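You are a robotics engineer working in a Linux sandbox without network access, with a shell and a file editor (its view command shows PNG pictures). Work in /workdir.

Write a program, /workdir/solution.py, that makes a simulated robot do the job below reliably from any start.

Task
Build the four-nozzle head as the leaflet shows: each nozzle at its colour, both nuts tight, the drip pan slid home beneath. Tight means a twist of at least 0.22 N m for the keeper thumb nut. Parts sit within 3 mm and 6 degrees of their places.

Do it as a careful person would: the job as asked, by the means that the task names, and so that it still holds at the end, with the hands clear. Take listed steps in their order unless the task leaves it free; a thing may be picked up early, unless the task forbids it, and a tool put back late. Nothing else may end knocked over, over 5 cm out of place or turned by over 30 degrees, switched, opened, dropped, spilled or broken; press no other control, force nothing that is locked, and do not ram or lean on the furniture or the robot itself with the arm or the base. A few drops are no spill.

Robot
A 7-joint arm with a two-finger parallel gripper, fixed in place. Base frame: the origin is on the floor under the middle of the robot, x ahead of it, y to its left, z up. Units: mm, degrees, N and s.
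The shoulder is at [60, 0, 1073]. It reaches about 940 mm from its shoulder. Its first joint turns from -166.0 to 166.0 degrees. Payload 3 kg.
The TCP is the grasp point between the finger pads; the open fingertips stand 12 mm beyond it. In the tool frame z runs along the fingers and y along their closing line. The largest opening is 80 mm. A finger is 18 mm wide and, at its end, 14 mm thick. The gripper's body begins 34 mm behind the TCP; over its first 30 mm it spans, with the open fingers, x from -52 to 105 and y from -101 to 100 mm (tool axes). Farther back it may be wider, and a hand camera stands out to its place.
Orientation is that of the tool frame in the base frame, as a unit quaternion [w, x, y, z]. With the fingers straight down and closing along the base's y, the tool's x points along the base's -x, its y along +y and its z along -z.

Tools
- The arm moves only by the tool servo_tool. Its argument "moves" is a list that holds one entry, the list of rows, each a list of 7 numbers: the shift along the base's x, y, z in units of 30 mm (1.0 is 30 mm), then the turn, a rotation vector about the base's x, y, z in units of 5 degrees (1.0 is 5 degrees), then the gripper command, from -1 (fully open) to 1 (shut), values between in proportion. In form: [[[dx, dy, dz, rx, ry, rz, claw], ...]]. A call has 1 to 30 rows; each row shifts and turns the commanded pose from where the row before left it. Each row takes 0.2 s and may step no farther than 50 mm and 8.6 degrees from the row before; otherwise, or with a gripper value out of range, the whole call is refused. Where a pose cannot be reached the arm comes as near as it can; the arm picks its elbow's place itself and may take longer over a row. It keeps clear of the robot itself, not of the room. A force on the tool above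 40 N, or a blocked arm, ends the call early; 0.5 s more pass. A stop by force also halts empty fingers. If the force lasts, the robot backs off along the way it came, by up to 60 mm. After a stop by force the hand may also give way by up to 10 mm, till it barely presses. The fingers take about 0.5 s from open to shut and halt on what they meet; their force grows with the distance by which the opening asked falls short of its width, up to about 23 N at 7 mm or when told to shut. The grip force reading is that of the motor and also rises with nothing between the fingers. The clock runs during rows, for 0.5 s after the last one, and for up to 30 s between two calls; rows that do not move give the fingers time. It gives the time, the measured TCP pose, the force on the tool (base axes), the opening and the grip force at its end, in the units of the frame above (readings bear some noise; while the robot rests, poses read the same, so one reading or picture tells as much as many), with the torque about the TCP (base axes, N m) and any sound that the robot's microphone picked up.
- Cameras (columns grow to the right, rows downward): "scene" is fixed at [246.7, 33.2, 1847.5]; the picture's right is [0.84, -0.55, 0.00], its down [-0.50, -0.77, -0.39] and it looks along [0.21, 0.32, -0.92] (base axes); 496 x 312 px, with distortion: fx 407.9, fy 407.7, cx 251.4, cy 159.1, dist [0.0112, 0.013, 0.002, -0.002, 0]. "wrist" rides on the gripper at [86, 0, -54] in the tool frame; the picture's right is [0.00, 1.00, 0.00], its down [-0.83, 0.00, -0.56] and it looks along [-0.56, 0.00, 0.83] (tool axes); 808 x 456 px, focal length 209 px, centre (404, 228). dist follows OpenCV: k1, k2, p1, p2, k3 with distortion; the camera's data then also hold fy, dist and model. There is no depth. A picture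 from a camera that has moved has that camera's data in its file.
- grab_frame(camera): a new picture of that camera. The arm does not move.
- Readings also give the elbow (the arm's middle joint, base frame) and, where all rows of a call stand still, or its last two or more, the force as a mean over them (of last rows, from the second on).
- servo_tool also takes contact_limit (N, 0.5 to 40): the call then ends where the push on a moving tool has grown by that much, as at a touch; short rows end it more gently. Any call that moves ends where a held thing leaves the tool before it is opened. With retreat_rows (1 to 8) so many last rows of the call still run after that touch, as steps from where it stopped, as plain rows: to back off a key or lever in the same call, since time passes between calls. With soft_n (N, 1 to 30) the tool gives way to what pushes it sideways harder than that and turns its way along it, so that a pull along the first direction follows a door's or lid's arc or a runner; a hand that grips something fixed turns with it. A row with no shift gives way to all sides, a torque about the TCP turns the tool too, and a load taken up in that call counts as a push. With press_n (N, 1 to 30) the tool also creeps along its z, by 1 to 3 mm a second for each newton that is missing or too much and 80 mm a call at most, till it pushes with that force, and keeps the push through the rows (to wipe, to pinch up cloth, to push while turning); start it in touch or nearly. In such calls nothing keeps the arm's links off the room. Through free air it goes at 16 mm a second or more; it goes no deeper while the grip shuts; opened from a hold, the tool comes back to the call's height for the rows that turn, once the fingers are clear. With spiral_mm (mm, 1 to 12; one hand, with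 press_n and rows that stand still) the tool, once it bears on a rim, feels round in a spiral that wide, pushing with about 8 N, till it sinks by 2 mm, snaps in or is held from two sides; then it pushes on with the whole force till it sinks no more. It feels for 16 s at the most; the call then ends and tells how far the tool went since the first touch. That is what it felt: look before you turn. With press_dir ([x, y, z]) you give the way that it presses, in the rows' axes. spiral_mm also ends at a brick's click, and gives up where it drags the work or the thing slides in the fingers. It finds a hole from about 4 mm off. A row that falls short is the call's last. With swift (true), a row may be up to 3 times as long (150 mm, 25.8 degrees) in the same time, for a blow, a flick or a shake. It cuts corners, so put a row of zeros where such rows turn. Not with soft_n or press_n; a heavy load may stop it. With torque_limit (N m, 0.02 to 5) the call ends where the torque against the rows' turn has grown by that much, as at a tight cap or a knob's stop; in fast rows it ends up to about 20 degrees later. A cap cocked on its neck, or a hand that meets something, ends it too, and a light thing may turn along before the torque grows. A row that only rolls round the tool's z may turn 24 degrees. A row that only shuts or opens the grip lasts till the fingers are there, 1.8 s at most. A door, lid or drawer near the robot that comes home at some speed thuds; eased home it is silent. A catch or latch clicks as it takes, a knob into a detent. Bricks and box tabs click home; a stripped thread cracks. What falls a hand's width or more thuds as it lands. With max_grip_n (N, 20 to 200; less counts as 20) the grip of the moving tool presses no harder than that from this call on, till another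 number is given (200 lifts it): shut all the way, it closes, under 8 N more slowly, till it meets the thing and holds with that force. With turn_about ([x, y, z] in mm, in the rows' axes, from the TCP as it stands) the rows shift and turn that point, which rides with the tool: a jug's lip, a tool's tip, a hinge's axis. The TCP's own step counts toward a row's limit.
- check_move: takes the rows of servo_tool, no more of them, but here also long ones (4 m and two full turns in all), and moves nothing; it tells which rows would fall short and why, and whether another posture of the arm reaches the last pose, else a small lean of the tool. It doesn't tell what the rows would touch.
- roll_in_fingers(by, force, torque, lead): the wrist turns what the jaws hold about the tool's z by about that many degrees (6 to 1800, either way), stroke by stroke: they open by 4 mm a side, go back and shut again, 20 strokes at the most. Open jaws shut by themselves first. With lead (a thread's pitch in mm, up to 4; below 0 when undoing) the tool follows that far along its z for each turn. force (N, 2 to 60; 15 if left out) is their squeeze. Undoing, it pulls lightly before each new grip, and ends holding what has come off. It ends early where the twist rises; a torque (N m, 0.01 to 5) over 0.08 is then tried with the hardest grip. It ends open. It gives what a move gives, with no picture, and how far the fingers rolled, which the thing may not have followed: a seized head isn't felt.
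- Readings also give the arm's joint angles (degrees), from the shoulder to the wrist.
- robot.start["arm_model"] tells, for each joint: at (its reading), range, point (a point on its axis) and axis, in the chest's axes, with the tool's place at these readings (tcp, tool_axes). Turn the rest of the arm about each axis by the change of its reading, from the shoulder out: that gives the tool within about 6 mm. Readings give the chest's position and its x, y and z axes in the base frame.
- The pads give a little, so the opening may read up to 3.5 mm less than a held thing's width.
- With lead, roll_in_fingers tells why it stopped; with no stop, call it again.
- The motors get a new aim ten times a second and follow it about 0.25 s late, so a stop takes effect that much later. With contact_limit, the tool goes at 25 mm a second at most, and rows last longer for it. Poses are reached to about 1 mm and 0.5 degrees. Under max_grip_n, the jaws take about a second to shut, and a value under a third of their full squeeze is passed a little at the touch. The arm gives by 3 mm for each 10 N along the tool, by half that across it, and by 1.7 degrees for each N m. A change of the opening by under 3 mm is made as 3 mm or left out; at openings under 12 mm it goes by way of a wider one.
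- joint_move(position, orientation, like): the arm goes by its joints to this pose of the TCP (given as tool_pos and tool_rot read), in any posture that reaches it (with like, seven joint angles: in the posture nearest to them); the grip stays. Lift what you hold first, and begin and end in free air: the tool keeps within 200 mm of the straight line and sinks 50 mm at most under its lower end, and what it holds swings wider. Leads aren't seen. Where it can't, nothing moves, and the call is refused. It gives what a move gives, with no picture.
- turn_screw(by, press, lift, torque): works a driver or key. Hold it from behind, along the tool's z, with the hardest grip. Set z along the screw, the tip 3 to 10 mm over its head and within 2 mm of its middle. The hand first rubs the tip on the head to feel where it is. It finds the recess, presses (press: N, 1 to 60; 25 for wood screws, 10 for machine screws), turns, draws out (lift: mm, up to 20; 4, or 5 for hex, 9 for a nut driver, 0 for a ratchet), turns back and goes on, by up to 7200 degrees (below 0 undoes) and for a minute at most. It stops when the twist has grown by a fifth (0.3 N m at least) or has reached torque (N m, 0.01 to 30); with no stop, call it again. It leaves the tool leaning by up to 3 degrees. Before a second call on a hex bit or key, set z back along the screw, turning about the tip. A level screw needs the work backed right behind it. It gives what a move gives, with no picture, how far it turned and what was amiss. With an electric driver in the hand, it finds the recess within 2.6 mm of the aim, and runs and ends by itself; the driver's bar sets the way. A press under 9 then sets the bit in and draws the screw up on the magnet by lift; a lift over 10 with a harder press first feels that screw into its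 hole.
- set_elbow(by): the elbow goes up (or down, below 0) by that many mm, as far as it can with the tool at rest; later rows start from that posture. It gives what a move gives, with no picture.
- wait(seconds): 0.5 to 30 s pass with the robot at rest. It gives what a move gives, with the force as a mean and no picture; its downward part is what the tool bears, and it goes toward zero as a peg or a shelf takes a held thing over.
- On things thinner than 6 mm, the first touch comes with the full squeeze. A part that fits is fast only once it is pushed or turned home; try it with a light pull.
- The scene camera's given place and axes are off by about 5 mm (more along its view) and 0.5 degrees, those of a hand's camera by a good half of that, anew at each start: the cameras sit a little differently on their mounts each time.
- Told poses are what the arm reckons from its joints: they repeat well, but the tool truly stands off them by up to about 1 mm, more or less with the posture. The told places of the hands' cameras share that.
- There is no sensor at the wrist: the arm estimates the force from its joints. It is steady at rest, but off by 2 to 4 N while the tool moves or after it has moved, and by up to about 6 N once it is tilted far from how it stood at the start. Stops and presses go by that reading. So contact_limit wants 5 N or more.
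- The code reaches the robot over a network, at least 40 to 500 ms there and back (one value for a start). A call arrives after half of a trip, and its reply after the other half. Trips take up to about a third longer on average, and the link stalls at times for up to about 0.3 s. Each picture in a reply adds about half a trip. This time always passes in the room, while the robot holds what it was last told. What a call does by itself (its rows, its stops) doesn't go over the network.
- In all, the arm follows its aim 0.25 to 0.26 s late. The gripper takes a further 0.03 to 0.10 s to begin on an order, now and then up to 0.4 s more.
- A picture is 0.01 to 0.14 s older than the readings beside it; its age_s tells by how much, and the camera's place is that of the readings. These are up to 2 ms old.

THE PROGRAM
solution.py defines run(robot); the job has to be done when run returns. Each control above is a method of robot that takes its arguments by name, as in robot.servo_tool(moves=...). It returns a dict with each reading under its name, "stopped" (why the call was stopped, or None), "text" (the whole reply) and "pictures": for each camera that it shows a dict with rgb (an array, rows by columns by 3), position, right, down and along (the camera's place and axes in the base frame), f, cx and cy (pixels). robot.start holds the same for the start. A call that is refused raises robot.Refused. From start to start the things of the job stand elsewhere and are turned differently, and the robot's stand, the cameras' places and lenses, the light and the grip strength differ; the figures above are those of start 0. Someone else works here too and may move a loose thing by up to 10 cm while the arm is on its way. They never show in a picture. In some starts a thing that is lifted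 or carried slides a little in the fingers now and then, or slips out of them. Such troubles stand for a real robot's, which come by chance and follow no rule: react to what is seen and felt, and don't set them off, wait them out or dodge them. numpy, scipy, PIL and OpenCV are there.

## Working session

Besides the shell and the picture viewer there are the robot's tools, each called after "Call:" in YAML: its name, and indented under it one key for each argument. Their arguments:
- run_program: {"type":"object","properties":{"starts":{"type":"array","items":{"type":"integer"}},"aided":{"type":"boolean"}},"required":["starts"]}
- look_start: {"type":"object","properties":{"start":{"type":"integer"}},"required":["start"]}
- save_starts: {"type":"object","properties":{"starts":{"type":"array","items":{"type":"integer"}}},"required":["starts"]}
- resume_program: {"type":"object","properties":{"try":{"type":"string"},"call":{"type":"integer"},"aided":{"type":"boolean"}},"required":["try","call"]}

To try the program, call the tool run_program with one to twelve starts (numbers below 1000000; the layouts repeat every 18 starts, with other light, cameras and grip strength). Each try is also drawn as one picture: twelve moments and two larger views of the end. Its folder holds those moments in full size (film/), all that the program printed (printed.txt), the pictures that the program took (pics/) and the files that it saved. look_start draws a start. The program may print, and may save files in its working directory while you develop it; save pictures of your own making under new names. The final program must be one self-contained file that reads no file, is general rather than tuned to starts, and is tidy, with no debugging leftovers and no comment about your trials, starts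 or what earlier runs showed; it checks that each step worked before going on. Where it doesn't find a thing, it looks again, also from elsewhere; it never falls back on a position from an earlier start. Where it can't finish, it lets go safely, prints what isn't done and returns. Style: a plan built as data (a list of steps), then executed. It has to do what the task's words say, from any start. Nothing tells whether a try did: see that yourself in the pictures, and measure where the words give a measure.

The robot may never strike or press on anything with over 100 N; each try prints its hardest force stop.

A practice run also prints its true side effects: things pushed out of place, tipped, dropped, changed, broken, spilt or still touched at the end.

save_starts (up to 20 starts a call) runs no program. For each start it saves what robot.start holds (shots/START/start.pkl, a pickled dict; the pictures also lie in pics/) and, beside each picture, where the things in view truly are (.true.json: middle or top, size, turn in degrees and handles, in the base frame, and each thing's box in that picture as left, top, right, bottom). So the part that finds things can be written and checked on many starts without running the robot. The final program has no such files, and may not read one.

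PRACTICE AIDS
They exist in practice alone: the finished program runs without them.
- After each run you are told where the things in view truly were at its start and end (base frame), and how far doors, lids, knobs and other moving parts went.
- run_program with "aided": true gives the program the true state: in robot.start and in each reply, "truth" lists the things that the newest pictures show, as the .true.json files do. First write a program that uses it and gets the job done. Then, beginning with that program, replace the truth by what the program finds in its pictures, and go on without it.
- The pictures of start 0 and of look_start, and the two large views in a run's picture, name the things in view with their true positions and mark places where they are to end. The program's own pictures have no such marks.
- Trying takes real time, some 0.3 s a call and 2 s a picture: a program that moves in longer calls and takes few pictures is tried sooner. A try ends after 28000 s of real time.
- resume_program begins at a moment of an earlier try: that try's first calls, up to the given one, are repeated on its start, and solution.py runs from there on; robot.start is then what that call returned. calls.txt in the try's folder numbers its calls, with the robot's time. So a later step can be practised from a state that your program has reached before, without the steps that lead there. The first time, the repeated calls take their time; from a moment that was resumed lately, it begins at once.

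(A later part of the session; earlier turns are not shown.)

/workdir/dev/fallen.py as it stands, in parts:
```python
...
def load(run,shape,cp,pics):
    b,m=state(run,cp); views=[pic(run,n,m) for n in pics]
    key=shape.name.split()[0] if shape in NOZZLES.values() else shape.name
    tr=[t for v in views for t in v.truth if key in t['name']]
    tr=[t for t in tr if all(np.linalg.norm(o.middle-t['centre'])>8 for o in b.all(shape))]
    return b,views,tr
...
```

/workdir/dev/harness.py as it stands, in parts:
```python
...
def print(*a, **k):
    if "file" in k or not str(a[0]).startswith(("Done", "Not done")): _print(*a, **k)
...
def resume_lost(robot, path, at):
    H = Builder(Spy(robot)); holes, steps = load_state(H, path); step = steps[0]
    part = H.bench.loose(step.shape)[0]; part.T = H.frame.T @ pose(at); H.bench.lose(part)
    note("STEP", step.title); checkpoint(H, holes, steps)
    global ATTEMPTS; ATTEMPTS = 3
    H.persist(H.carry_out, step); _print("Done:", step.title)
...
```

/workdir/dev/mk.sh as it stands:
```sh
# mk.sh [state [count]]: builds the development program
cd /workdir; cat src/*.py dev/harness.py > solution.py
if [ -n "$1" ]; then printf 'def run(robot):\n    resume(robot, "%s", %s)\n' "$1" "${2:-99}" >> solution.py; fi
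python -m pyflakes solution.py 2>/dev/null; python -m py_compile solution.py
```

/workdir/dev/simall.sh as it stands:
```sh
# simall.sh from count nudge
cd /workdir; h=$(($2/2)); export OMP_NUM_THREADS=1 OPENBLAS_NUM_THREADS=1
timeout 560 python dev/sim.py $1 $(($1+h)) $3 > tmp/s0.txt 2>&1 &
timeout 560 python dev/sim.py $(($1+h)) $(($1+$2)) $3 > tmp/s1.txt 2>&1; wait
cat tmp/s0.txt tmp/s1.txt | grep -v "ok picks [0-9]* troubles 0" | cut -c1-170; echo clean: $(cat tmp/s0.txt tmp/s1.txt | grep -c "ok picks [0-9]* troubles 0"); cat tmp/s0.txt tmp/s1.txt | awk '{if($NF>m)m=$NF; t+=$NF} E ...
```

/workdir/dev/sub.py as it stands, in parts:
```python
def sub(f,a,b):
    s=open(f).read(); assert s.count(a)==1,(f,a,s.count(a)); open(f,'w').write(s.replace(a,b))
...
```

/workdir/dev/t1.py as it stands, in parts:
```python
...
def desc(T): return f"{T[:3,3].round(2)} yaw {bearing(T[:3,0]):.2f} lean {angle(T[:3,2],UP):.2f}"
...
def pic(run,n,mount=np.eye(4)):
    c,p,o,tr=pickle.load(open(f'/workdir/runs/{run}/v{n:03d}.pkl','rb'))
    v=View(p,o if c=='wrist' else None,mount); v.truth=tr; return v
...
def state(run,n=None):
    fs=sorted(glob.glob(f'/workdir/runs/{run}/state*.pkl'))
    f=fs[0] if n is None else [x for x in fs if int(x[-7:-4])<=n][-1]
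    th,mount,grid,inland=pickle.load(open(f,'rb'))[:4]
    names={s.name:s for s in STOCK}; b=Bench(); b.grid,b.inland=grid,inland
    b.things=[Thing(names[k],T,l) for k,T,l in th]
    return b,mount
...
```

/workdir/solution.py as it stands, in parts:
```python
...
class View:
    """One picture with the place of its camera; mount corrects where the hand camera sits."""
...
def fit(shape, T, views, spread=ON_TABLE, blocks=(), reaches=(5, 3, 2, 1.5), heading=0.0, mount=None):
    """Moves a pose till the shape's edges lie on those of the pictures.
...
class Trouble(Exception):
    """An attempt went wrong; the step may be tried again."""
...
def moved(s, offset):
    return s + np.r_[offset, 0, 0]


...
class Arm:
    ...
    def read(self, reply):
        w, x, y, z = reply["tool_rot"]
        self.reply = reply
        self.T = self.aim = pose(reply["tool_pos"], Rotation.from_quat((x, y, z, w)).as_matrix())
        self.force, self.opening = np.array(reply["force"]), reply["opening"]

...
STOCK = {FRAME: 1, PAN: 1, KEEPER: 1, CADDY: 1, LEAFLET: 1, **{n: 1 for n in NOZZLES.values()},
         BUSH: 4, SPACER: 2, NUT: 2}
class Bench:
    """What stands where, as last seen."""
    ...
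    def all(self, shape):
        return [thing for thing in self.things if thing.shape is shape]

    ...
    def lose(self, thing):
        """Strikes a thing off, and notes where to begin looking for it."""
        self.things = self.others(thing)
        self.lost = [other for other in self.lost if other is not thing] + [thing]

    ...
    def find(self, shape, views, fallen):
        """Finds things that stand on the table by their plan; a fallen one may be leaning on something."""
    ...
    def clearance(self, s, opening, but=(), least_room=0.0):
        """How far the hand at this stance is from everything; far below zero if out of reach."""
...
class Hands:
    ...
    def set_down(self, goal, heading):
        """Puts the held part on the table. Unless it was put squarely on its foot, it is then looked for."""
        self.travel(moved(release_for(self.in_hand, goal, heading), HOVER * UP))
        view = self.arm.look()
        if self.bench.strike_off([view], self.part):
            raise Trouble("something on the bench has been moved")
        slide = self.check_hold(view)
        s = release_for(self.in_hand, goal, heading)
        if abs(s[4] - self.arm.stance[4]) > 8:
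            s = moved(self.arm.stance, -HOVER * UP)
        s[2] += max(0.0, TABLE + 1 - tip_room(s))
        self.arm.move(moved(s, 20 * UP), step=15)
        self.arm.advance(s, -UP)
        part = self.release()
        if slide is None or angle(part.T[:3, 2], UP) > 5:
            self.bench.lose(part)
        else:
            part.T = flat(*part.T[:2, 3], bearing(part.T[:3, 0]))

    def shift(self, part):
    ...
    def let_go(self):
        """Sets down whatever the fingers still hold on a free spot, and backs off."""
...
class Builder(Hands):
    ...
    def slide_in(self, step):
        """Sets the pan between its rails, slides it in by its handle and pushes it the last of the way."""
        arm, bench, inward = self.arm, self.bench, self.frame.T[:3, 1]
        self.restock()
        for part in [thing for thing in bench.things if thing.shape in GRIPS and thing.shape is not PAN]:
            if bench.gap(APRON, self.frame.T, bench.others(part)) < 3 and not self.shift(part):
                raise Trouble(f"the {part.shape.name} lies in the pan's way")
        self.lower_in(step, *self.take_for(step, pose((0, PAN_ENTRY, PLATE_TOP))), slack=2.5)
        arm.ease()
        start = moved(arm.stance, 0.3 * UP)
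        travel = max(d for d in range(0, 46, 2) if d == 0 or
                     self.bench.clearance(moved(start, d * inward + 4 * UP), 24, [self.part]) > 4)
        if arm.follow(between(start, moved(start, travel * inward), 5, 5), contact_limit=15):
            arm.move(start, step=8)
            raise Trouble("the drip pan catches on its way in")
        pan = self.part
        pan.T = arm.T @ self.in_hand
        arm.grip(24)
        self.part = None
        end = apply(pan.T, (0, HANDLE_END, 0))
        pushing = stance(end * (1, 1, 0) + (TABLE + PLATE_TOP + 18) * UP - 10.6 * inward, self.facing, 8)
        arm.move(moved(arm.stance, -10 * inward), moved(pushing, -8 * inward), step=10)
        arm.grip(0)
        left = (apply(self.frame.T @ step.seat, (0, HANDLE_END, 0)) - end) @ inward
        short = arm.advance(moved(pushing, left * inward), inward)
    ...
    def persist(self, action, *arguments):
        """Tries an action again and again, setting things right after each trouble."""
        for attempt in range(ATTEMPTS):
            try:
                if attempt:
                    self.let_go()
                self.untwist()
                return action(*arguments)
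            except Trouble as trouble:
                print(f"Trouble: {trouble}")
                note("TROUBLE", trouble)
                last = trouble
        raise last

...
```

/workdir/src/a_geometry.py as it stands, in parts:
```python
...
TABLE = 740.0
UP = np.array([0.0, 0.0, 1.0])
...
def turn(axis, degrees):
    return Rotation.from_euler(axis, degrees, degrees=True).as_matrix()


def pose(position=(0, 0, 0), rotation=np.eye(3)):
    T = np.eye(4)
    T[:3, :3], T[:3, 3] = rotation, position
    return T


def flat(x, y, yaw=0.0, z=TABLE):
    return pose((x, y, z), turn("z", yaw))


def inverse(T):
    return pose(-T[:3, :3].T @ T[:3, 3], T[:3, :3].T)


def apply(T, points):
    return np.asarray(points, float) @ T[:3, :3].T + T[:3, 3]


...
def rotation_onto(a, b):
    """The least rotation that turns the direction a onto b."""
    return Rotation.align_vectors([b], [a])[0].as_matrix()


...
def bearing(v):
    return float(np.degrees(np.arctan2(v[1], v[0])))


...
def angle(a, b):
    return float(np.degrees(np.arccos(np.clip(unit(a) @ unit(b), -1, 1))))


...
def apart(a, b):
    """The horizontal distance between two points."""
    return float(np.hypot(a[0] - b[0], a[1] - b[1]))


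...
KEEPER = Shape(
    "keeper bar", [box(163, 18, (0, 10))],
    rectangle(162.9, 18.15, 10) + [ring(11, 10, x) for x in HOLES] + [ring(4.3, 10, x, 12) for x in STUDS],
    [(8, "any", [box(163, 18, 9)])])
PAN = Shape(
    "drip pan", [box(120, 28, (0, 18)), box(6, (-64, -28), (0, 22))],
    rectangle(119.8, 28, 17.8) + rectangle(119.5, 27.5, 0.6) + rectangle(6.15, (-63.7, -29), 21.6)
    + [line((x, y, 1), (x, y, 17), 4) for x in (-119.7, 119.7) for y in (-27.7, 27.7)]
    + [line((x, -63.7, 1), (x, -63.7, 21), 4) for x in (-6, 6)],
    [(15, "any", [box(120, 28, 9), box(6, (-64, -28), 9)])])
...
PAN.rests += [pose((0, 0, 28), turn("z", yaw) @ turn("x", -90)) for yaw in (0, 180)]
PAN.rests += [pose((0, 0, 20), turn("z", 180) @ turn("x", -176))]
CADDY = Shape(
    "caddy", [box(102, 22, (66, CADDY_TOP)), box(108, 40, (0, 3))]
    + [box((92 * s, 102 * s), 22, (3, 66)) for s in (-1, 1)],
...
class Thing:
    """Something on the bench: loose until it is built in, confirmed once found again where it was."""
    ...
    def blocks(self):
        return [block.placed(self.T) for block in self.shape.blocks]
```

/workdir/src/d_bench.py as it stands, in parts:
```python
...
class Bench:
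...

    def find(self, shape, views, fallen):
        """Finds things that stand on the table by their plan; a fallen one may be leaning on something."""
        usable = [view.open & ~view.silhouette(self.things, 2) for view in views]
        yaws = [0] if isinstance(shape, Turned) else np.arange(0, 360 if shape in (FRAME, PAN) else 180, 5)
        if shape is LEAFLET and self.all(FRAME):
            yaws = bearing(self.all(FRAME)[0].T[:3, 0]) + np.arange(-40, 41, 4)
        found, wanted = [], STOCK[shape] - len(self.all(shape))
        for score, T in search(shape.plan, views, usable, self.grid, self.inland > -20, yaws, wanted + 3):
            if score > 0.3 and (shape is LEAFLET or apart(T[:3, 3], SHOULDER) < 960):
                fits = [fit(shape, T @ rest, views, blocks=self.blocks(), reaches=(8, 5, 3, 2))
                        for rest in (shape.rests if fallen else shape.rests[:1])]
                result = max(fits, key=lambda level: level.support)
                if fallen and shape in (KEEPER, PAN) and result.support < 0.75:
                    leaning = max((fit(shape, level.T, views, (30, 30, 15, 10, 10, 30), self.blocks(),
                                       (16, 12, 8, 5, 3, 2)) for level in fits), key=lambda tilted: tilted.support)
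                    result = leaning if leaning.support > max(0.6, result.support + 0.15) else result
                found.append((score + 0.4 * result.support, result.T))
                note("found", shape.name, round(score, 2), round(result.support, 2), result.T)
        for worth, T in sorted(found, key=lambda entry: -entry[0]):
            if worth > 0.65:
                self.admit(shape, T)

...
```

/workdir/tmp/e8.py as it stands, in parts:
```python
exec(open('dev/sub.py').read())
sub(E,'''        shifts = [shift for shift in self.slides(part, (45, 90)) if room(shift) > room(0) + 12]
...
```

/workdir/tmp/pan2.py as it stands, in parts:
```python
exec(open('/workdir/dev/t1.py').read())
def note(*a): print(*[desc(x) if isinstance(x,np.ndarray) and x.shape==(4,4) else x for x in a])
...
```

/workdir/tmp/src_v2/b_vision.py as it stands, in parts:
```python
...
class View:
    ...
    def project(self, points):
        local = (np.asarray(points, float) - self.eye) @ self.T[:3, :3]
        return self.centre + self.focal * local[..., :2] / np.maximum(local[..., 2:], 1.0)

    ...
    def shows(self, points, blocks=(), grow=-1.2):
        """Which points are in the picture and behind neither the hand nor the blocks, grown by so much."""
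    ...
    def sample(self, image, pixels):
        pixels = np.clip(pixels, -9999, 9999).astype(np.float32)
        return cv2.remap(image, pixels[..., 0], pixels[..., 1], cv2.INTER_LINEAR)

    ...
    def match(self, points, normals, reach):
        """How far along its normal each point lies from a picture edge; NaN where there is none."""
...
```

Call:
resume_program:
  try: "043_start3029"
  call: 47

```text
start 3029: the program ran to its end; ended at 276 s after 93 calls; force stops 0; side effects: nh pan is still touched; picture: runs/047_start3029/film.png
truly, at the start (base frame, mm): drip pan middle [586.0, 124.0, 751.0], turned 44.0 degrees; guide bush middle [655.0, 418.0, 752.0], turned -173.0 degrees; yellow trial nozzle middle [252.0, 666.0, 812.0], turned -51.0 degrees; guide bush middle [726.0, 84.0, 752.0], turned -64.0 degrees; red trial nozzle middle [189.0, 744.0, 812.0], turned -51.0 degrees; guide bush middle [769.0, 337.0, 752.0], turned -37.0 degrees; green trial nozzle middle [283.0, 627.0, 812.0], turned -51.0 degrees; guide bush middle [581.0, -41.0, 752.0], turned -44.0 degrees; blue trial nozzle middle [221.0, 705.0, 812.0], turned -51.0 degrees; keeper bar middle [157.0, 445.0, 745.0], turned 125.0 degrees; orange spacer middle [432.0, 515.0, 748.0], turned 74.0 degrees; orange spacer middle [582.0, 329.0, 748.0], turned 31.0 degrees; keeper thumb nut middle [814.0, 109.0, 752.0], turned 124.0 degrees; keeper thumb nut middle [628.0, 39.0, 752.0], turned -131.0 degrees; nozzle caddy middle [236.0, 685.0, 780.0], turned -51.0 degrees
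truly, at the end (base frame, mm): drip pan middle [342.0, 342.0, 758.0], turned 135.0 degrees; guide bush middle [655.0, 418.0, 752.0], turned -173.0 degrees; yellow trial nozzle middle [252.0, 666.0, 812.0], turned -51.0 degrees; guide bush middle [726.0, 84.0, 752.0], turned -64.0 degrees; red trial nozzle middle [189.0, 744.0, 812.0], turned -51.0 degrees; guide bush middle [769.0, 337.0, 752.0], turned -37.0 degrees; green trial nozzle middle [283.0, 627.0, 812.0], turned -51.0 degrees; guide bush middle [581.0, -41.0, 752.0], turned -44.0 degrees; blue trial nozzle middle [221.0, 705.0, 812.0], turned -51.0 degrees; keeper bar middle [157.0, 445.0, 745.0], turned 125.0 degrees; orange spacer middle [432.0, 515.0, 748.0], turned 74.0 degrees; orange spacer middle [582.0, 329.0, 748.0], turned 31.0 degrees; keeper thumb nut middle [814.0, 109.0, 752.0], turned 124.0 degrees; keeper thumb nut middle [628.0, 39.0, 752.0], turned -131.0 degrees; nozzle caddy middle [236.0, 685.0, 780.0], turned -51.0 degrees; leaflet middle [509.0, 653.0, 873.0], turned -47.0 degrees
Trouble: the arm was stopped: out of reach
Trouble: the arm was stopped: out of reach
Trouble: the drip pan catches on its way in
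GAVE UP the drip pan catches on its way in
```

```bash
cd /workdir && cut -c1-130 runs/047_start3029/log.txt | grep -v "^  #\|^advance\|-inf\|^refit" | tail -n +11 | head -50
```

```text
carry drip pan False 19.37 [375.68 119.12 755.   -40.16   0.  ] -66.31
gripped 11.60 [-42.19   0.29  -5.41] [-0.    0.32 -0.14]
hold [-42.16   0.39  -5.55] [-42.18   0.    -5.42] 0.06 0.82 0.82 95 slide 0.35
found drip pan 1.00 0.80 [730.38 -72.55 760.13] yaw 23.93 lean 176.00
found drip pan 0.76 0.43 [762.8  -57.22 740.21] yaw 23.95 lean 0.00
found drip pan 0.75 0.44 [697.99 -86.02 740.16] yaw 23.96 lean 0.00
found drip pan 0.62 0.40 [787.11 -46.4  740.2 ] yaw 23.97 lean 0.00
carry drip pan False 10.79 [710.52 -27.8  758.12 -66.07  34.  ] -70.34
gripped 11.60 [-41.     1.08  24.93] [ 0.36  0.39 -0.37]
hold [-36.73   0.14  22.95] [-41.01   0.    24.93] 2.11 0.59 0.80 132 slide 5.39
found drip pan 0.68 0.75 [652.47 228.3  768.21] yaw -160.23 lean 90.00
found drip pan 0.60 0.55 [639.28 203.93 768.22] yaw 19.78 lean 90.00
found drip pan 0.60 0.50 [686.04 220.73 768.22] yaw 19.77 lean 90.00
carry drip pan False 8.61 [658.42 211.73 814.51 109.77  40.  ] 113.69
gripped 11.60 [15.94 -0.54 47.24] [-0.28  0.54 -0.22]
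hold [16.31  0.14 46.29] [15.94  0.   47.23] 1.64 0.72 0.72 164 slide 1.71
carry drip pan True 18.22 [713.71 -35.86 757.14 -66.25   8.  ] 45.01
gripped 11.60 [-40.07   0.49  23.22] [ 0.18  0.37 -0.25]
hold [-38.67   0.32  21.04] [-40.07   0.    23.22] 3.89 0.42 0.59 133 slide 6.30
near [ 0.37 -1.24  0.72] 0.86 72
hold [-38.68   0.21  20.8 ] [-38.67   0.    21.04] 0.39 0.54 0.54 133 slide 0.69
near [ 0.1  -1.73  1.11] 0.92 74
short -0.98 [-0.15 -0.29 -0.98]
TROUBLE the drip pan catches on its way in
```

```bash
cd /workdir && cat > tmp/e.py <<'E'
exec(open('dev/sub.py').read())
sub(F,'''        """Puts the held part on the table. Unless it was put squarely on its foot, it is then looked for."""''',
'''        """Puts the held part on the table. Unless it was put squarely on a flat face, it is then looked for."""''')
sub(F,'''        if slide is None or angle(part.T[:3, 2], UP) > 5:
            self.bench.lose(part)
        else:
            part.T = flat(*part.T[:2, 3], bearing(part.T[:3, 0]))
''','''        axis = goal[:3, 2] if part.shape is PAN else UP
        if slide is None or angle(part.T[:3, 2], axis) > 5:
            self.bench.lose(part)
        else:
            height = goal[2, 3] if part.shape is PAN else TABLE
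            part.T = pose((*part.T[:2, 3], height), rotation_onto(part.T[:3, 2], axis) @ part.T[:3, :3])
''')
sub(G,'''        start = moved(arm.stance, 0.3 * UP)
''','''        pan, start = self.part, moved(arm.stance, 0.3 * UP)
''')
sub(G,'''self.bench.clearance(moved(start, d * inward + 4 * UP), 24, [self.part]) > 4)''','''bench.clearance(moved(start, d * inward + 4 * UP), 24, [pan]) > 4)''')
sub(G,'''            raise Trouble("the drip pan catches on its way in")
        pan = self.part
''','''            self.let_go()
            bench.lose(pan)
            raise Trouble("the drip pan catches on its way in")
''')
E
python tmp/e.py; sed -n '55,58p' src/a_geometry.py; sed -i 's/global ATTEMPTS; ATTEMPTS = 3$/global ATTEMPTS; ATTEMPTS = 4/' dev/harness.py; sh dev/mk.sh; printf 'def run(robot):\n    try: resume_pan(robot, "043_start3029/state020", (380, 280, 0))\n    except Trouble as t: _print("GAVE UP", t)\n' >> solution.py
cat > dev/panfalse.py <<'E'
import sys
exec(open('/workdir/dev/t1.py').read())
def note(*a): pass
runs=sorted(glob.glob('/workdir/runs/0[234][389]_start[1-9]???'))[int(sys.argv[1])::int(sys.argv[2])]
names={s.name:s for s in STOCK}
for run in runs:
    st=sorted(glob.glob(run+'/state*.pkl'))
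    if not st: continue
    th,mount,grid,inland,n=pickle.load(open(st[0],'rb'))[:5]
    b=Bench(); b.grid,b.inland=grid,inland; b.things=[Thing(names[k],T,l) for k,T,l in th]
    pan=b.all(PAN)[0]; b.lose(pan); vs=[]
    for f in sorted(glob.glob(run+'/v*.pkl'))[1:5]:
        c,p,o,t=pickle.load(open(f,'rb')); vs.append(View(p,o,mount))
    sup=[fit(PAN,pan.T@r,vs,blocks=b.blocks(),reaches=(8,5,3,2)).support for r in PAN.rests]
    b.find(PAN,vs,True); got=b.all(PAN)
    print(run[-4:],np.round(sup,2),'margin %.2f'%(sup[0]-max(sup[1:])),'lean %.0f off %.1f'%(angle(got[0].T[:3,2],UP),apart(got[0].middle,pan.middle)) if got else 'NONE',flush=True)
E
export OMP_NUM_THREADS=1 OPENBLAS_NUM_THREADS=1; (timeout 550 python dev/panfalse.py 0 2 > tmp/p0.txt 2>&1 & timeout 550 python dev/panfalse.py 1 2 > tmp/p1.txt 2>&1; wait); cat tmp/p0.txt tmp/p1.txt | wc -l; cat tmp/p0.txt tmp/p1.txt | awk '{for(i=1;i<=NF;i++) if($i=="margin") print $(i+1), $0}' | sort -n | cut -d' ' -f2- | head -8;  cat tmp/p0.txt tmp/p1.txt | grep -v "lean 0 "
```

```text
def rotation_onto(a, b):
    """The least rotation that turns the direction a onto b."""
    return Rotation.align_vectors([b], [a])[0].as_matrix()

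60
1017 [0.67 0.36 0.3  0.76] margin -0.09 lean 176 off 0.3
1014 [0.65 0.31 0.29 0.72] margin -0.07 lean 176 off 0.6
1016 [0.76 0.41 0.39 0.83] margin -0.07 lean 176 off 0.2
3015 [0.6  0.27 0.3  0.66] margin -0.06 lean 176 off 0.5
3014 [0.79 0.41 0.35 0.84] margin -0.05 lean 176 off 0.2
3032 [0.7  0.31 0.25 0.75] margin -0.05 lean 176 off 0.2
3012 [0.72 0.4  0.16 0.76] margin -0.04 lean 176 off 0.3
1023 [0.59 0.3  0.23 0.61] margin -0.02 lean 176 off 0.0
1014 [0.65 0.31 0.29 0.72] margin -0.07 lean 176 off 0.6
1016 [0.76 0.41 0.39 0.83] margin -0.07 lean 176 off 0.2
3004 [0.84 0.26 0.15 0.86] margin -0.01 lean 176 off 0.7
3010 [0.67 0.27 0.18 0.68] margin -0.01 lean 176 off 0.1
3012 [0.72 0.4  0.16 0.76] margin -0.04 lean 176 off 0.3
3014 [0.79 0.41 0.35 0.84] margin -0.05 lean 176 off 0.2
3018 [0.6  0.23 0.28 0.48] margin 0.12 lean 5 off 0.6
3030 [0.73 0.36 0.35 0.74] margin -0.00 lean 176 off 0.6
3032 [0.7  0.31 0.25 0.75] margin -0.05 lean 176 off 0.2
1005 [0.84 0.36 0.32 0.85] margin -0.01 lean 176 off 0.1
1007 [0.85 0.35 0.3  0.86] margin -0.00 lean 176 off 0.1
1017 [0.67 0.36 0.3  0.76] margin -0.09 lean 176 off 0.3
1023 [0.59 0.3  0.23 0.61] margin -0.02 lean 176 off 0.0
3003 [0.82 0.3  0.28 0.82] margin 0.00 lean 176 off 0.1
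3009 [0.84 0.4  0.31 0.86] margin -0.02 lean 176 off 0.7
3015 [0.6  0.27 0.3  0.66] margin -0.06 lean 176 off 0.5
3025 [0.79 0.29 0.22 0.81] margin -0.02 lean 176 off 0.4
3029 [0.71 0.32 0.28 0.73] margin -0.02 lean 176 off 0.7
3033 [0.61 0.29 0.26 0.62] margin -0.01 lean 176 off 0.6
```

Call:
resume_program:
  try: "043_start3029"
  call: 47

```text
start 3029: the program ran to its end; ended at 254 s after 87 calls; force stops 0; side effects: none; picture: runs/048_start3029/film.png
truly, at the start (base frame, mm): drip pan middle [586.0, 124.0, 751.0], turned 44.0 degrees; guide bush middle [655.0, 418.0, 752.0], turned -173.0 degrees; yellow trial nozzle middle [252.0, 666.0, 812.0], turned -51.0 degrees; guide bush middle [726.0, 84.0, 752.0], turned -64.0 degrees; red trial nozzle middle [189.0, 744.0, 812.0], turned -51.0 degrees; guide bush middle [769.0, 337.0, 752.0], turned -37.0 degrees; green trial nozzle middle [283.0, 627.0, 812.0], turned -51.0 degrees; guide bush middle [581.0, -41.0, 752.0], turned -44.0 degrees; blue trial nozzle middle [221.0, 705.0, 812.0], turned -51.0 degrees; keeper bar middle [157.0, 445.0, 745.0], turned 125.0 degrees; orange spacer middle [432.0, 515.0, 748.0], turned 74.0 degrees; orange spacer middle [582.0, 329.0, 748.0], turned 31.0 degrees; keeper thumb nut middle [814.0, 109.0, 752.0], turned 124.0 degrees; keeper thumb nut middle [628.0, 39.0, 752.0], turned -131.0 degrees; nozzle caddy middle [236.0, 685.0, 780.0], turned -51.0 degrees
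truly, at the end (base frame, mm): drip pan middle [384.0, 384.0, 761.0], turned -45.0 degrees; guide bush middle [655.0, 418.0, 752.0], turned -173.0 degrees; yellow trial nozzle middle [252.0, 666.0, 812.0], turned -51.0 degrees; guide bush middle [726.0, 84.0, 752.0], turned -64.0 degrees; red trial nozzle middle [189.0, 744.0, 812.0], turned -51.0 degrees; guide bush middle [769.0, 337.0, 752.0], turned -37.0 degrees; green trial nozzle middle [283.0, 627.0, 812.0], turned -51.0 degrees; guide bush middle [581.0, -41.0, 752.0], turned -44.0 degrees; blue trial nozzle middle [221.0, 705.0, 812.0], turned -51.0 degrees; keeper bar middle [157.0, 445.0, 745.0], turned 125.0 degrees; orange spacer middle [432.0, 515.0, 748.0], turned 74.0 degrees; orange spacer middle [582.0, 329.0, 748.0], turned 31.0 degrees; keeper thumb nut middle [814.0, 109.0, 752.0], turned 124.0 degrees; keeper thumb nut middle [628.0, 39.0, 752.0], turned -131.0 degrees; leaflet middle [509.0, 653.0, 873.0], turned -47.0 degrees; nozzle caddy middle [236.0, 685.0, 780.0], turned -51.0 degrees
Trouble: the arm was stopped: out of reach
Trouble: the arm was stopped: out of reach
Done: slide the drip pan home
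```

```bash
cd /workdir && grep -n "    def " src/b_vision.py | cut -c1-110; grep -n "def tint" -A10 src/b_vision.py; grep -n "def sample" -A8 src/b_vision.py; grep -n "def shows" -A8 src/b_vision.py; sed -n '/^class View/,/def project/p' src/b_vision.py | head -50
```

```text
9:    def __init__(self, picture, opening=None, mount=np.eye(4)):
31:    def remount(self, mount):
35:    def sort_colours(self):
53:    def project(self, points):
57:    def rays(self, pixels):
61:    def on_level(self, pixels, z):
65:    def shows(self, points, blocks=(), grow=-1.2):
75:    def paint(self, hulls, grow=0):
87:    def silhouette(self, things, grow=0, above=0.0):
92:    def sample(self, image, pixels):
96:    def share(self, colour, points):
100:    def tint(self, point, beside):
105:    def edges_of(self, shape, T, blocks=()):
114:    def match(self, points, normals, reach):
129:    def contrasts(self, points, normals, shifts):
135:    def sensitivity(self, points, normals):
100:    def tint(self, point, beside):
101-        """The logarithms of green over red and green over blue at a point, less those of a grey beside it."""
102-        red, green, blue = np.log(self.sample(self.image, self.project([[point, beside]]))[0].T + 6)
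103-        return -np.diff([green - red, green - blue])[:, 0]
104-
105-    def edges_of(self, shape, T, blocks=()):
106-        """The points of a shape's edges that show, and the edges' normals in the picture."""
107-        points, tangents = shape.edges(apply(inverse(T), self.eye))
108-        points, tangents = apply(T, points), tangents @ T[:3, :3].T
109-        seen = self.shows(points, blocks)
110-        points = points[seen]
92:    def sample(self, image, pixels):
93-        pixels = np.clip(pixels, -9999, 9999).astype(np.float32)
94-        return cv2.remap(image, pixels[..., 0], pixels[..., 1], cv2.INTER_LINEAR)
95-
96-    def share(self, colour, points):
97-        """The share of the points at which the picture shows this colour."""
98-        return float(self.sample(np.float32(self.colours[colour]), self.project(points)[None]).mean())
99-
100-    def tint(self, point, beside):
65:    def shows(self, points, blocks=(), grow=-1.2):
66-        """Which points are in the picture and behind neither the hand nor the blocks, grown by so much."""
67-        u, v = np.moveaxis(self.project(points), -1, 0)
68-        seen = (u > 4) & (u < self.size[1] - 5) & (v > 4) & (v < self.size[0] - 5)
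69-        for block in self.hand:
70-            seen &= ~block.hides(points, self.eye, 0.7)
71-        for block in blocks:
72-            seen &= ~block.hides(points, self.eye, grow)
73-        return seen
class View:
    """One picture with the place of its camera; mount corrects where the hand camera sits."""

    def __init__(self, picture, opening=None, mount=np.eye(4)):
        self.focal = np.array([picture["f"], picture.get("fy", picture["f"])])
        self.centre = np.array([picture["cx"], picture["cy"]], float)
        rgb = np.asarray(picture["rgb"])
        if picture.get("dist") is not None:
            lens = np.array([[self.focal[0], 0, self.centre[0]], [0, self.focal[1], self.centre[1]], [0, 0, 1]])
            rgb = cv2.undistort(rgb, lens, np.asarray(picture["dist"], float))
        self.image = cv2.GaussianBlur(rgb.astype(np.float32), (0, 0), 0.7)
        self.size = rgb.shape[:2]
        axes = np.array([picture["right"], picture["down"], picture["along"]], float).T
        self.told = pose(picture["position"], Rotation.from_matrix(axes).as_matrix())
        self.on_hand = opening is not None
        self.tool = self.told @ inverse(CAMERA)
        self.hand = [b.placed(self.tool) for b in PALM[:2] + fingers(opening)] if self.on_hand else []
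        self.remount(mount)
        self.open = ~self.paint([b.skin() for b in self.hand], 4)
        self.colours = self.sort_colours()
        self.mat = cv2.erode(np.uint8(self.colours["mat"] & self.open), np.ones((9, 9)))
        self.table = np.zeros(self.size, np.uint8)
        if self.mat.any():
            cv2.fillConvexPoly(self.table, cv2.convexHull(cv2.findNonZero(self.mat)), 1)

    def remount(self, mount):
        self.T = self.told @ mount if self.on_hand else self.told
        self.eye = self.T[:3, 3]

    def sort_colours(self):
        """Masks of the bench's colours, with the white balance and the brightness taken from the mat."""
        smooth = cv2.GaussianBlur(self.image, (0, 0), 0.6) + 6
        red, green, blue = np.moveaxis(np.log(smooth), -1, 0)
        a, b = green - red, green - blue
        greenish = self.open & (a > 0.2) & (a < 0.45) & (b > -0.03) & (b < 0.2)
        if greenish.sum() > 300:
            a, b = a - np.median(a[greenish]) + MAT_TINT[0], b - np.median(b[greenish]) + MAT_TINT[1]
        light = green - np.median(green[greenish if greenish.sum() > 300 else self.open])
        black = light < -0.85
        mat = (np.hypot(a - MAT_TINT[0] - 0.02, b - MAT_TINT[1] - 0.01) < 0.145) & ~black
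        caps = {"red": (a < -0.45) & (b < 0.35) & (b > -0.45), "yellow": (a > -0.3) & (a < 0.08) & (b > 0.5),
                "green": (a > 0.55) & (b > 0.27), "blue": (b < -0.4) & (a > 0.15)}
        return {**caps, "cap": np.any(list(caps.values()), 0), "mat": mat, "any": ~mat,
                "grey": (np.abs(a) < 0.25) & (np.abs(b) < 0.3) & ~mat & (light > -0.45),
                "black": black & (np.abs(a) < 0.45) & (b < 0.35) & (b > -0.55),
                "orange": (a < -0.3) & (b > 0.4) & (b > -0.6 * a)}

    def project(self, points):
```

```bash
cd /workdir && cat > dev/panrelief.py <<'E'
import sys,re
exec(open('/workdir/dev/t1.py').read())
names={s.name:s for s in STOCK}
def relief(v,T,z,blocks=()):
    g=np.stack(np.meshgrid(np.arange(-105,106,6.),np.arange(-23,24,2.),[z],indexing='xy'),-1)[:,:,0]
    P=apply(T,g.reshape(-1,3)); seen=v.shows(P,blocks,2).reshape(g.shape[:2]).all(0)
    if seen.sum()<8: return np.nan
    L=np.log(v.sample(v.image,v.project(P).reshape(*g.shape[:2],2)).sum(-1)+18)[:,seen]
    return np.ptp(np.median(L,1))
def V(f,mount):
    c,p,o,t=pickle.load(open(f,'rb')); return View(p,o,mount)
if sys.argv[1]=='up':
  out=[]
  for run in sorted(glob.glob('/workdir/runs/0[234][389]_start[1-9]???')):
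    st=sorted(glob.glob(run+'/state*.pkl'))
    if not st: continue
    th,mount,grid,inland,n=pickle.load(open(st[0],'rb'))[:5]
    b=Bench(); b.things=[Thing(names[k],T,l) for k,T,l in th]; pan=b.all(PAN)[0]
    fs=sorted(glob.glob(run+'/v*.pkl'))
    r=[relief(V(f,mount),pan.T,18,b.blocks(pan)) for f in fs[1:5]]
    out.append((np.nanmax(r),np.nanmean(r),run[-4:],np.round(r,2)))
  out.sort(key=lambda e:e[0])
  for o in out[:6]: print(o[2:])
  print('max pct',np.percentile([o[0] for o in out],[0,5,50,100]).round(2),'mean pct',np.percentile([o[1] for o in out],[0,5,50,100]).round(2))
else:
  mount=pickle.load(open('runs/043_start3029/state020.pkl','rb'))[1]
  for run in ('043','045','046','047','048'):
    pics=[];last=None;k=0
    for l in open(f'runs/{run}_start3029/log.txt'):
        m=re.match(r'  #(\d+) picture',l)
        if m: pics.append(int(m.group(1))); last=None
        m=re.match(r'found drip pan \S+ \S+ \[(.*?)\] yaw (\S+) lean (\S+)',l)
        if m and last is None and k<5:
            last=1;k+=1; p=np.array(m.group(1).split(),float); lean=float(m.group(3)); yaw=float(m.group(2))
            vs=[V(f'runs/{run}_start3029/v{n:03d}.pkl',mount) for n in pics[-3:]]
            T=pose(p,turn('z',yaw)@turn('x',-lean if lean>45 else 0))
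            zs=(0,) if lean>135 else (18,) if lean<45 else (18,0)
            print(run,pics[-3:],'lean',lean,'yaw',yaw,[np.round([relief(v,T,z) if (apply(inverse(T),v.eye)[2]-z)*(z-9)>0 else np.nan for v in vs],2) for z in zs])
E
export OMP_NUM_THREADS=1; python dev/panrelief.py up & python dev/panrelief.py over > tmp/p1.txt; wait; sed 's/array//g' tmp/p1.txt
```

```text
043 [6, 8, 10] lean 0.0 yaw 43.46 [([0.29, 0.09,  nan])]
043 [14, 16, 18] lean 0.0 yaw 43.53 [([0.16,  nan, 0.15])]
043 [32, 34, 36] lean 0.0 yaw 27.48 [([0.24, 0.65, 0.81], dtype=float32)]
043 [49, 51, 53] lean 4.47 yaw -130.26 [([0.06, 0.11, 0.06], dtype=float32)]
043 [129, 131, 133] lean 0.0 yaw -27.88 [([0.3 , 0.37, 0.04], dtype=float32)]
045 [2, 4, 6] lean 176.0 yaw 49.87 [([0.07, 0.08, 0.05], dtype=float32)]
045 [32, 34, 36] lean 176.0 yaw 79.59 [([0.06, 0.09, 0.1 ], dtype=float32)]
045 [55, 57, 59] lean 176.0 yaw 79.64 [([0.06, 0.08, 0.09], dtype=float32)]
045 [78, 80, 82] lean 176.0 yaw 79.54 [([0.06, 0.09, 0.09], dtype=float32)]
045 [100, 102, 104] lean 176.0 yaw 79.64 [([0.06, 0.08, 0.09], dtype=float32)]
046 [2, 4, 6] lean 176.0 yaw 49.86 [([0.06, 0.08, 0.08], dtype=float32)]
046 [32, 34, 36] lean 176.0 yaw 23.66 [([0.05, 0.07, 0.12], dtype=float32)]
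046 [54, 56, 58] lean 90.0 yaw 49.66 [([0.2 , 0.22,  nan]), ([ nan,  nan, 0.49])]
046 [77, 79, 81] lean 90.0 yaw 49.67 [([0.21, 0.29,  nan]), ([ nan,  nan, 0.49])]
046 [100, 102, 104] lean 90.0 yaw 49.76 [([0.2 , 0.24,  nan]), ([ nan,  nan, 0.49])]
047 [2, 4, 6] lean 176.0 yaw 49.84 [([0.07, 0.07, 0.07], dtype=float32)]
047 [33, 35, 37] lean 176.0 yaw 23.93 [([0.05, 0.07, 0.12], dtype=float32)]
047 [55, 57, 59] lean 90.0 yaw -160.23 [([ nan, 0.19, 0.42]), ([0.22,  nan,  nan])]
048 [2, 4, 6] lean 176.0 yaw 49.85 [([0.07, 0.08, 0.08], dtype=float32)]Traceback (most recent call last):
  File "/workdir/dev/panrelief.py", line 18, in <module>
    b=Bench(); b.things=[Thing(names[k],T,l) for k,T,l in th]; pan=b.all(PAN)[0]
                                                                   ~~~~~~~~~~^^^
IndexError: list index out of range
```

```bash
cd /workdir && sed -i 's/; pan=b.all(PAN)\[0\]$/\n    if not b.all(PAN): continue\n    pan=b.all(PAN)[0]/' dev/panrelief.py && python dev/panrelief.py up | sed 's/array//g'
cat > dev/panclose.py <<'E'
import sys,re
exec(open('/workdir/dev/t1.py').read())
def V(f,mount):
    c,p,o,t=pickle.load(open(f,'rb')); return View(p,o,mount)
FLIP=PAN.rests[3]; res={}
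for run in sorted(glob.glob('/workdir/runs/0[234][389]_start[1-9]???'))+['/workdir/runs/04%d_start3029'%k for k in (5,6,7)]:
    st=sorted(glob.glob(run+'/state*.pkl'))
    if not st: continue
    mount=pickle.load(open(st[0],'rb'))[1]; t=open(run+'/log.txt').read()
    for m in list(re.finditer(r'#(\d+) picture wrist\nrefit drip pan .*\n(?:  #\d+ \d.*\n)+  #(\d+) picture wrist\nrefit drip pan \[(.*?)\] yaw (\S+) lean (\S+)',t))[:6]:
        p=np.array(m.group(3).split(),float); yaw=float(m.group(4)); lean=float(m.group(5))
        if 45<lean<135: continue
        base=flat(*p[:2],yaw+180*(lean>135)); vs=[V(f'{run}/v{int(m.group(k)):03d}.pkl',mount) for k in (1,2)]
        s=[fit(PAN,base@r,vs,(3,3,1,0,0,3),reaches=(3,2,1.5)).support for r in (np.eye(4),FLIP)]
        over=lean>135 or run.endswith('043_start3029') and 50<int(m.group(1))<130
        res.setdefault(over,[]).append((round(s[0]-s[1],2),run[-4:],m.group(1)))
for k,v in res.items(): v.sort(); print('over' if k else 'up',len(v),v[:4],v[len(v)//2],v[-4:])
E
python dev/panclose.py
```

```text
('3011', ([0.12, 0.22, 0.09,  nan]))
('1022', ([0.24, 0.22, 0.23,  nan]))
('3021', ([ nan, 0.25, 0.24,  nan]))
('3008', ([ nan, 0.25, 0.24,  nan]))
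('3019', ([0.24, 0.21, 0.25,  nan]))
('3028', ([ nan, 0.26, 0.25,  nan]))
max pct [0.22 0.25 0.29 0.5 ] mean pct [0.14 0.18 0.27 0.32]
up 79 [(-0.02, '3029', '76'), (0.1, '3000', '38'), (0.11, '1014', '22'), (0.11, '1018', '22')] (0.29, '3029', '22') [(0.4, '1003', '32'), (0.4, '3024', '38'), (0.41, '1016', '22'), (0.41, '3018', '39')]
over 15 [(-0.28, '3029', '131'), (-0.28, '3029', '16'), (-0.25, '3029', '106'), (-0.22, '3029', '84')] (-0.14, '3029', '16') [(-0.07, '3029', '16'), (-0.01, '3029', '39'), (0.01, '3029', '31'), (0.01, '3029', '38')]
```

```bash
cd /workdir && cat > tmp/e.py <<'E'
exec(open('dev/sub.py').read())
sub(A,'''PAN.rests += [pose((0, 0, 20), turn("z", 180) @ turn("x", -176))]
''','''PAN.rests += [pose((0, 0, 20), turn("z", 180) @ turn("x", -176))]
PAN_BOTTOM = np.array([[(x, y, 0) for y in range(-23, 24, 2)] for x in range(-105, 106, 6)], float)
''')
sub(B,'''    def edges_of(self''','''    def relief(self, strips, blocks):
        """By what share the brightness changes along strips of points that lie side by side; -1 if hidden."""
        seen = self.shows(strips.reshape(-1, 3), blocks, 2).reshape(strips.shape[:2]).all(1)
        if seen.sum() < 8:
            return -1.0
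        return np.ptp(np.median(np.log(self.sample(self.image, self.project(strips[seen])).sum(-1) + 18), 0))

    def edges_of(self''')
s=open('src/d_bench.py').read()
a=s.index('                fits = [fit(shape, T @ rest'); b=s.index('                found.append((score')
s=s[:a]+'                result = self.fit_resting(shape, T, views, fallen)\n'+s[b:]
s=s.replace('''    def find(self, shape, views, fallen):
        """Finds things that stand on the table by their plan; a fallen one may be leaning on something."""
''','''    def fit_resting(self, shape, T, views, fallen):
        """Fits a thing to the pictures near a place; a fallen one may be overturned or leaning on something."""
        blocks = self.blocks()

        def worth(found):
            """The pan is upside down only where its top shows no hollow."""
            plausible = found.T[2, 2] > -0.5 or 0 <= max(
                view.relief(apply(found.T, PAN_BOTTOM), blocks) for view in views) < 0.17
            return found.support * plausible

        fits = [fit(shape, T @ rest, views, blocks=blocks, reaches=(8, 5, 3, 2))
                for rest in (shape.rests if fallen else shape.rests[:1])]
        level = max(fits, key=worth)
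        if not fallen or shape not in (KEEPER, PAN) or level.support >= 0.75:
            return level
        leaning = max((fit(shape, found.T, views, (30, 30, 15, 10, 10, 30), blocks, (16, 12, 8, 5, 3, 2))
                       for found in fits), key=worth)
        return leaning if leaning.support > max(0.6, level.support + 0.15) else level

    def find(self, shape, views, fallen):
        """Finds things that stand on the table by their plan."""
''')
open('src/d_bench.py','w').write(s)
E
python tmp/e.py; sed -i 's/; pan=b.all(PAN)\[0\]$/\n    if not b.all(PAN): continue\n    pan=b.all(PAN)[0]/; s/^    pan=b.all(PAN)\[0\]; b.lose/    if not b.all(PAN): continue\n    pan=b.all(PAN)[0]; b.lose/' dev/panfalse.py
export OMP_NUM_THREADS=1 OPENBLAS_NUM_THREADS=1; (timeout 550 python dev/panfalse.py 0 2 > tmp/p0.txt 2>&1 & timeout 550 python dev/panfalse.py 1 2 > tmp/p1.txt 2>&1; wait); cat tmp/p0.txt tmp/p1.txt | wc -l;  cat tmp/p0.txt tmp/p1.txt | grep -v "lean 0 "
cat > dev/panre.py <<'E'
import sys,re
exec(open('/workdir/dev/t1.py').read())
def note(*a): pass
names={s.name:s for s in STOCK}
for run in sorted(glob.glob('/workdir/runs/0[234][389]_start[1-9]???'))+['/workdir/runs/04%d_start3029'%k for k in (5,6,7)]:
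    st=sorted(glob.glob(run+'/state*.pkl'))
    if not st or 'STEP slide' not in open(run+'/log.txt').read(): continue
    th,mount,grid,inland=pickle.load(open(st[0],'rb'))[:4]; pics=[]; fresh=False; k=0
    for l in open(run+'/log.txt').read().split('STEP slide')[1].split('STEP')[0].split('\n'):
        m=re.match(r'  #(\d+) picture',l)
        if m: pics.append(int(m.group(1))); fresh=True
        if l.startswith('found drip pan') and fresh and k<4:
            fresh=False; k+=1
            b=Bench(); b.grid,b.inland=grid,inland; b.things=[Thing(names[n],T,x) for n,T,x in th if n!='drip pan']
            vs=[]
            for n in pics[-3:]:
                c,p,o,t=pickle.load(open(f'{run}/v{n:03d}.pkl','rb')); vs.append(View(p,o,mount))
            b.find(PAN,vs,True); g=b.all(PAN)
            print(run[-13:],pics[-1],'was',l.split('yaw')[1],'now',desc(g[0].T).split('yaw')[1] if g else None,flush=True)
E
timeout 500 python dev/panre.py
```

```text
60
3018 [0.6  0.23 0.28 0.48] margin 0.12 lean 5 off 0.6
023_start1006 45 was  -24.27 lean 0.00 now  -24.27 lean 0.00
023_start1010 30 was  -37.34 lean 0.00 now  -37.34 lean 0.00
038_start3006 53 was  40.21 lean 0.00 now  40.21 lean 0.00
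038_start3008 31 was  -36.80 lean 0.00 now  -36.80 lean 0.00
039_start3015 35 was  -94.50 lean 0.00 now  -94.50 lean 0.00
039_start3020 35 was  -70.71 lean 0.00 now  -70.71 lean 0.00
043_start3029 36 was  27.48 lean 0.00 now  27.48 lean 0.00
043_start3029 53 was  -130.26 lean 4.47 now  49.84 lean 176.00
043_start3029 133 was  -27.88 lean 0.00 now  152.03 lean 166.19
043_start3029 160 was  137.97 lean 0.00 now  137.97 lean 0.00
048_start3029 6 was  49.85 lean 176.00 now  49.85 lean 176.00
045_start3029 6 was  49.87 lean 176.00 now  49.87 lean 176.00
045_start3029 36 was  79.59 lean 176.00 now  79.59 lean 176.00
045_start3029 59 was  79.64 lean 176.00 now  79.64 lean 176.00
045_start3029 82 was  79.54 lean 176.00 now  79.54 lean 176.00
046_start3029 6 was  49.86 lean 176.00 now  49.86 lean 176.00
046_start3029 36 was  23.66 lean 176.00 now  23.66 lean 176.00
046_start3029 58 was  49.66 lean 90.00 now  49.66 lean 90.00
046_start3029 81 was  49.67 lean 90.00 now  49.67 lean 90.00
047_start3029 6 was  49.84 lean 176.00 now  49.84 lean 176.00
047_start3029 37 was  23.93 lean 176.00 now  23.93 lean 176.00
047_start3029 59 was  -160.23 lean 90.00 now  -160.23 lean 90.00
```

```bash
cd /workdir && cat dev/dropall.sh dev/fallall.sh | grep -v "^#" | cut -c1-200; sh dev/simall.sh -16 16 0; sh dev/mk.sh; printf 'def run(robot):\n    try: resume_pan(robot, "043_start3029/state020", (170, 446, 0))\n    except Trouble as t: _print("GAVE UP", t)\n' >> solution.py
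```

```text
cd /workdir; h=$(($2/2)); export OMP_NUM_THREADS=1 OPENBLAS_NUM_THREADS=1
timeout 560 python dev/drops.py $1 $(($1+h)) > tmp/s0.txt 2>&1 &
timeout 560 python dev/drops.py $(($1+h)) $(($1+$2)) > tmp/s1.txt 2>&1; wait
cat tmp/s0.txt tmp/s1.txt | grep -v " ok |" | sed "s/lies where the fingers can't take it/nograsp/; s/array//; s/np.float64//; s/  */ /g" | cut -c1-150; echo ok: $(cat tmp/s0.txt tmp/s1.txt | grep -c 
cd /workdir; export OMP_NUM_THREADS=1 OPENBLAS_NUM_THREADS=1
timeout 2000 python dev/fallen.py 0 2 > tmp/s0.txt 2>&1 &
timeout 2000 python dev/fallen.py 1 2 > tmp/s1.txt 2>&1; wait
cat tmp/s0.txt tmp/s1.txt | sort -n > tmp/fall.txt; grep -v " good " tmp/fall.txt | sed 's/start//' | cut -c1-150; echo good: $(grep -c " good " tmp/fall.txt); grep " good " tmp/fall.txt | awk '{print
clean: 16
cpu max 25 mean 16.5
```

Call:
resume_program:
  try: "043_start3029"
  call: 127

```text
start 3029: the program ran to its end; ended at 382 s after 86 calls; force stops 1, the hardest at 40 N; side effects: none; picture: runs/049_start3029/film.png
truly, at the start (base frame, mm): drip pan middle [586.0, 124.0, 751.0], turned 44.0 degrees; guide bush middle [655.0, 418.0, 752.0], turned -173.0 degrees; yellow trial nozzle middle [252.0, 666.0, 812.0], turned -51.0 degrees; guide bush middle [726.0, 84.0, 752.0], turned -64.0 degrees; red trial nozzle middle [189.0, 744.0, 812.0], turned -51.0 degrees; guide bush middle [769.0, 337.0, 752.0], turned -37.0 degrees; green trial nozzle middle [283.0, 627.0, 812.0], turned -51.0 degrees; guide bush middle [581.0, -41.0, 752.0], turned -44.0 degrees; blue trial nozzle middle [221.0, 705.0, 812.0], turned -51.0 degrees; keeper bar middle [157.0, 445.0, 745.0], turned 125.0 degrees; orange spacer middle [432.0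, 515.0, 748.0], turned 74.0 degrees; orange spacer middle [582.0, 329.0, 748.0], turned 31.0 degrees; keeper thumb nut middle [814.0, 109.0, 752.0], turned 124.0 degrees; keeper thumb nut middle [628.0, 39.0, 752.0], turned -131.0 degrees; nozzle caddy middle [236.0, 685.0, 780.0], turned -51.0 degrees
truly, at the end (base frame, mm): drip pan middle [384.0, 384.0, 761.0], turned -45.0 degrees; guide bush middle [655.0, 418.0, 752.0], turned -173.0 degrees; yellow trial nozzle middle [252.0, 666.0, 812.0], turned -51.0 degrees; guide bush middle [726.0, 84.0, 752.0], turned -64.0 degrees; red trial nozzle middle [189.0, 744.0, 812.0], turned -51.0 degrees; guide bush middle [769.0, 337.0, 752.0], turned -37.0 degrees; green trial nozzle middle [283.0, 627.0, 812.0], turned -51.0 degrees; guide bush middle [581.0, -41.0, 752.0], turned -44.0 degrees; blue trial nozzle middle [221.0, 705.0, 812.0], turned -51.0 degrees; keeper bar middle [157.0, 445.0, 745.0], turned 125.0 degrees; orange spacer middle [432.0, 515.0, 748.0], turned 74.0 degrees; orange spacer middle [582.0, 329.0, 748.0], turned 31.0 degrees; keeper thumb nut middle [814.0, 109.0, 752.0], turned 124.0 degrees; keeper thumb nut middle [628.0, 39.0, 752.0], turned -131.0 degrees; leaflet middle [509.0, 653.0, 873.0], turned -47.0 degrees; nozzle caddy middle [236.0, 685.0, 780.0], turned -51.0 degrees
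Trouble: the arm was stopped: out of reach
Trouble: the arm was stopped: out of reach
Trouble: something on the bench has been moved
Done: slide the drip pan home
```

```bash
cd /workdir && cut -c1-130 runs/049_start3029/log.txt | grep -v "^  #\|^advance\|-inf\|^refit" | head -50
```

```text
STEP slide the drip pan home
  checkpoint 0 cpu 0.08
found drip pan 0.69 0.83 [326.92 326.63 767.04] yaw 134.82 lean 175.98
found drip pan 0.53 0.62 [342.12 311.21 767.07] yaw 134.79 lean 175.76
found drip pan 0.53 0.16 [308.91 340.89 739.99] yaw -40.48 lean 0.00
found drip pan 0.47 0.23 [366.46 284.54 739.73] yaw -45.28 lean 0.00
carry drip pan False 19.22 [297.88 297.8  757.38  44.82   0.  ] 70.29
gripped 11.60 [-40.9    0.4   -9.46] [-0.18  0.07 -0.07]
hold [-41.11   0.48  -9.41] [-40.9    0.    -9.46] 0.53 0.54 0.54 91 slide 0.52
carry drip pan False 10.81 [-77.69 625.42 757.83  70.25  28.  ] 10.28
gripped 11.60 [-42.78   0.19  20.23] [ 0.21  0.06 -0.45]
hold [-48.31  -0.02  29.01] [-42.78   0.    20.23] 7.15 0.57 0.71 123 slide 9.83
carry drip pan False 7.01 [-78.26 668.83 814.3   10.28  40.  ] 220.43
TROUBLE the arm was stopped: out of reach
carry drip pan False 7.01 [-78.26 668.83 814.3   10.28  40.  ] 220.43
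TROUBLE the arm was stopped: out of reach
carry drip pan False 22.54 [-74.71 669.47 810.   190.28   0.  ] 96.74
gone drip pan [-60.96 672.08 768.  ] yaw 100.28 lean 90.00 0.94
TROUBLE something on the bench has been moved
found drip pan 1.00 0.85 [-32.08 676.83 740.22] yaw 100.04 lean 0.00
found drip pan 0.77 0.55 [-27.59 651.5  740.16] yaw -79.95 lean 0.00
found drip pan 0.77 0.53 [-36.58 702.39 740.19] yaw -79.97 lean 0.00
found drip pan 0.62 0.47 [-22.24 621.33 740.13] yaw -79.95 lean 0.00
carry drip pan True 17.57 [  9.72 684.23 757.36 190.04   8.  ] 45.01
gripped 11.60 [-38.85  -0.    22.13] [0.33 0.31 0.14]
hold [-40.14   0.43  22.81] [-38.85   0.    22.13] 0.19 0.60 0.72 127 slide 1.33
near [ 0.19 -1.28  0.68] 0.94 68
short -1.26 [-0.22  0.01 -1.26]
pan 30 31.03 1.93
seated drip pan [-0.22 -0.51  0.01] 0.64 116
```

```bash
cd /workdir && sh dev/dropall.sh 0 40 2>&1 | tail -8
```

```text
10 FAIL the yellow nozzle nograsp | yellow nozzle lean 96 r 1021 near - picks 0 cpu 7
11 FAIL the red nozzle nograsp | red nozzle lean 96 r 873 near ('caddy', 10, ([ 9., -60., 16.])) picks 0 cpu 16
14 FAIL the red nozzle nograsp | red nozzle lean 96 r 639 near ('frame', 1, ([-205., 48., 16.])) picks 0 cpu 114
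29 FAIL the blue nozzle nograsp | blue nozzle lean 96 r 564 near ('caddy', 1, ([-112., -54., 16.])) picks 1 cpu 206
39 FAIL the spacer nograsp | spacer lean 90 r 437 near ('frame', 1, ([-45., -38., 22.])) picks 0 cpu 51
ok: 35 by pinch: 10
n 40 cpu max 206 mean 14.25
```

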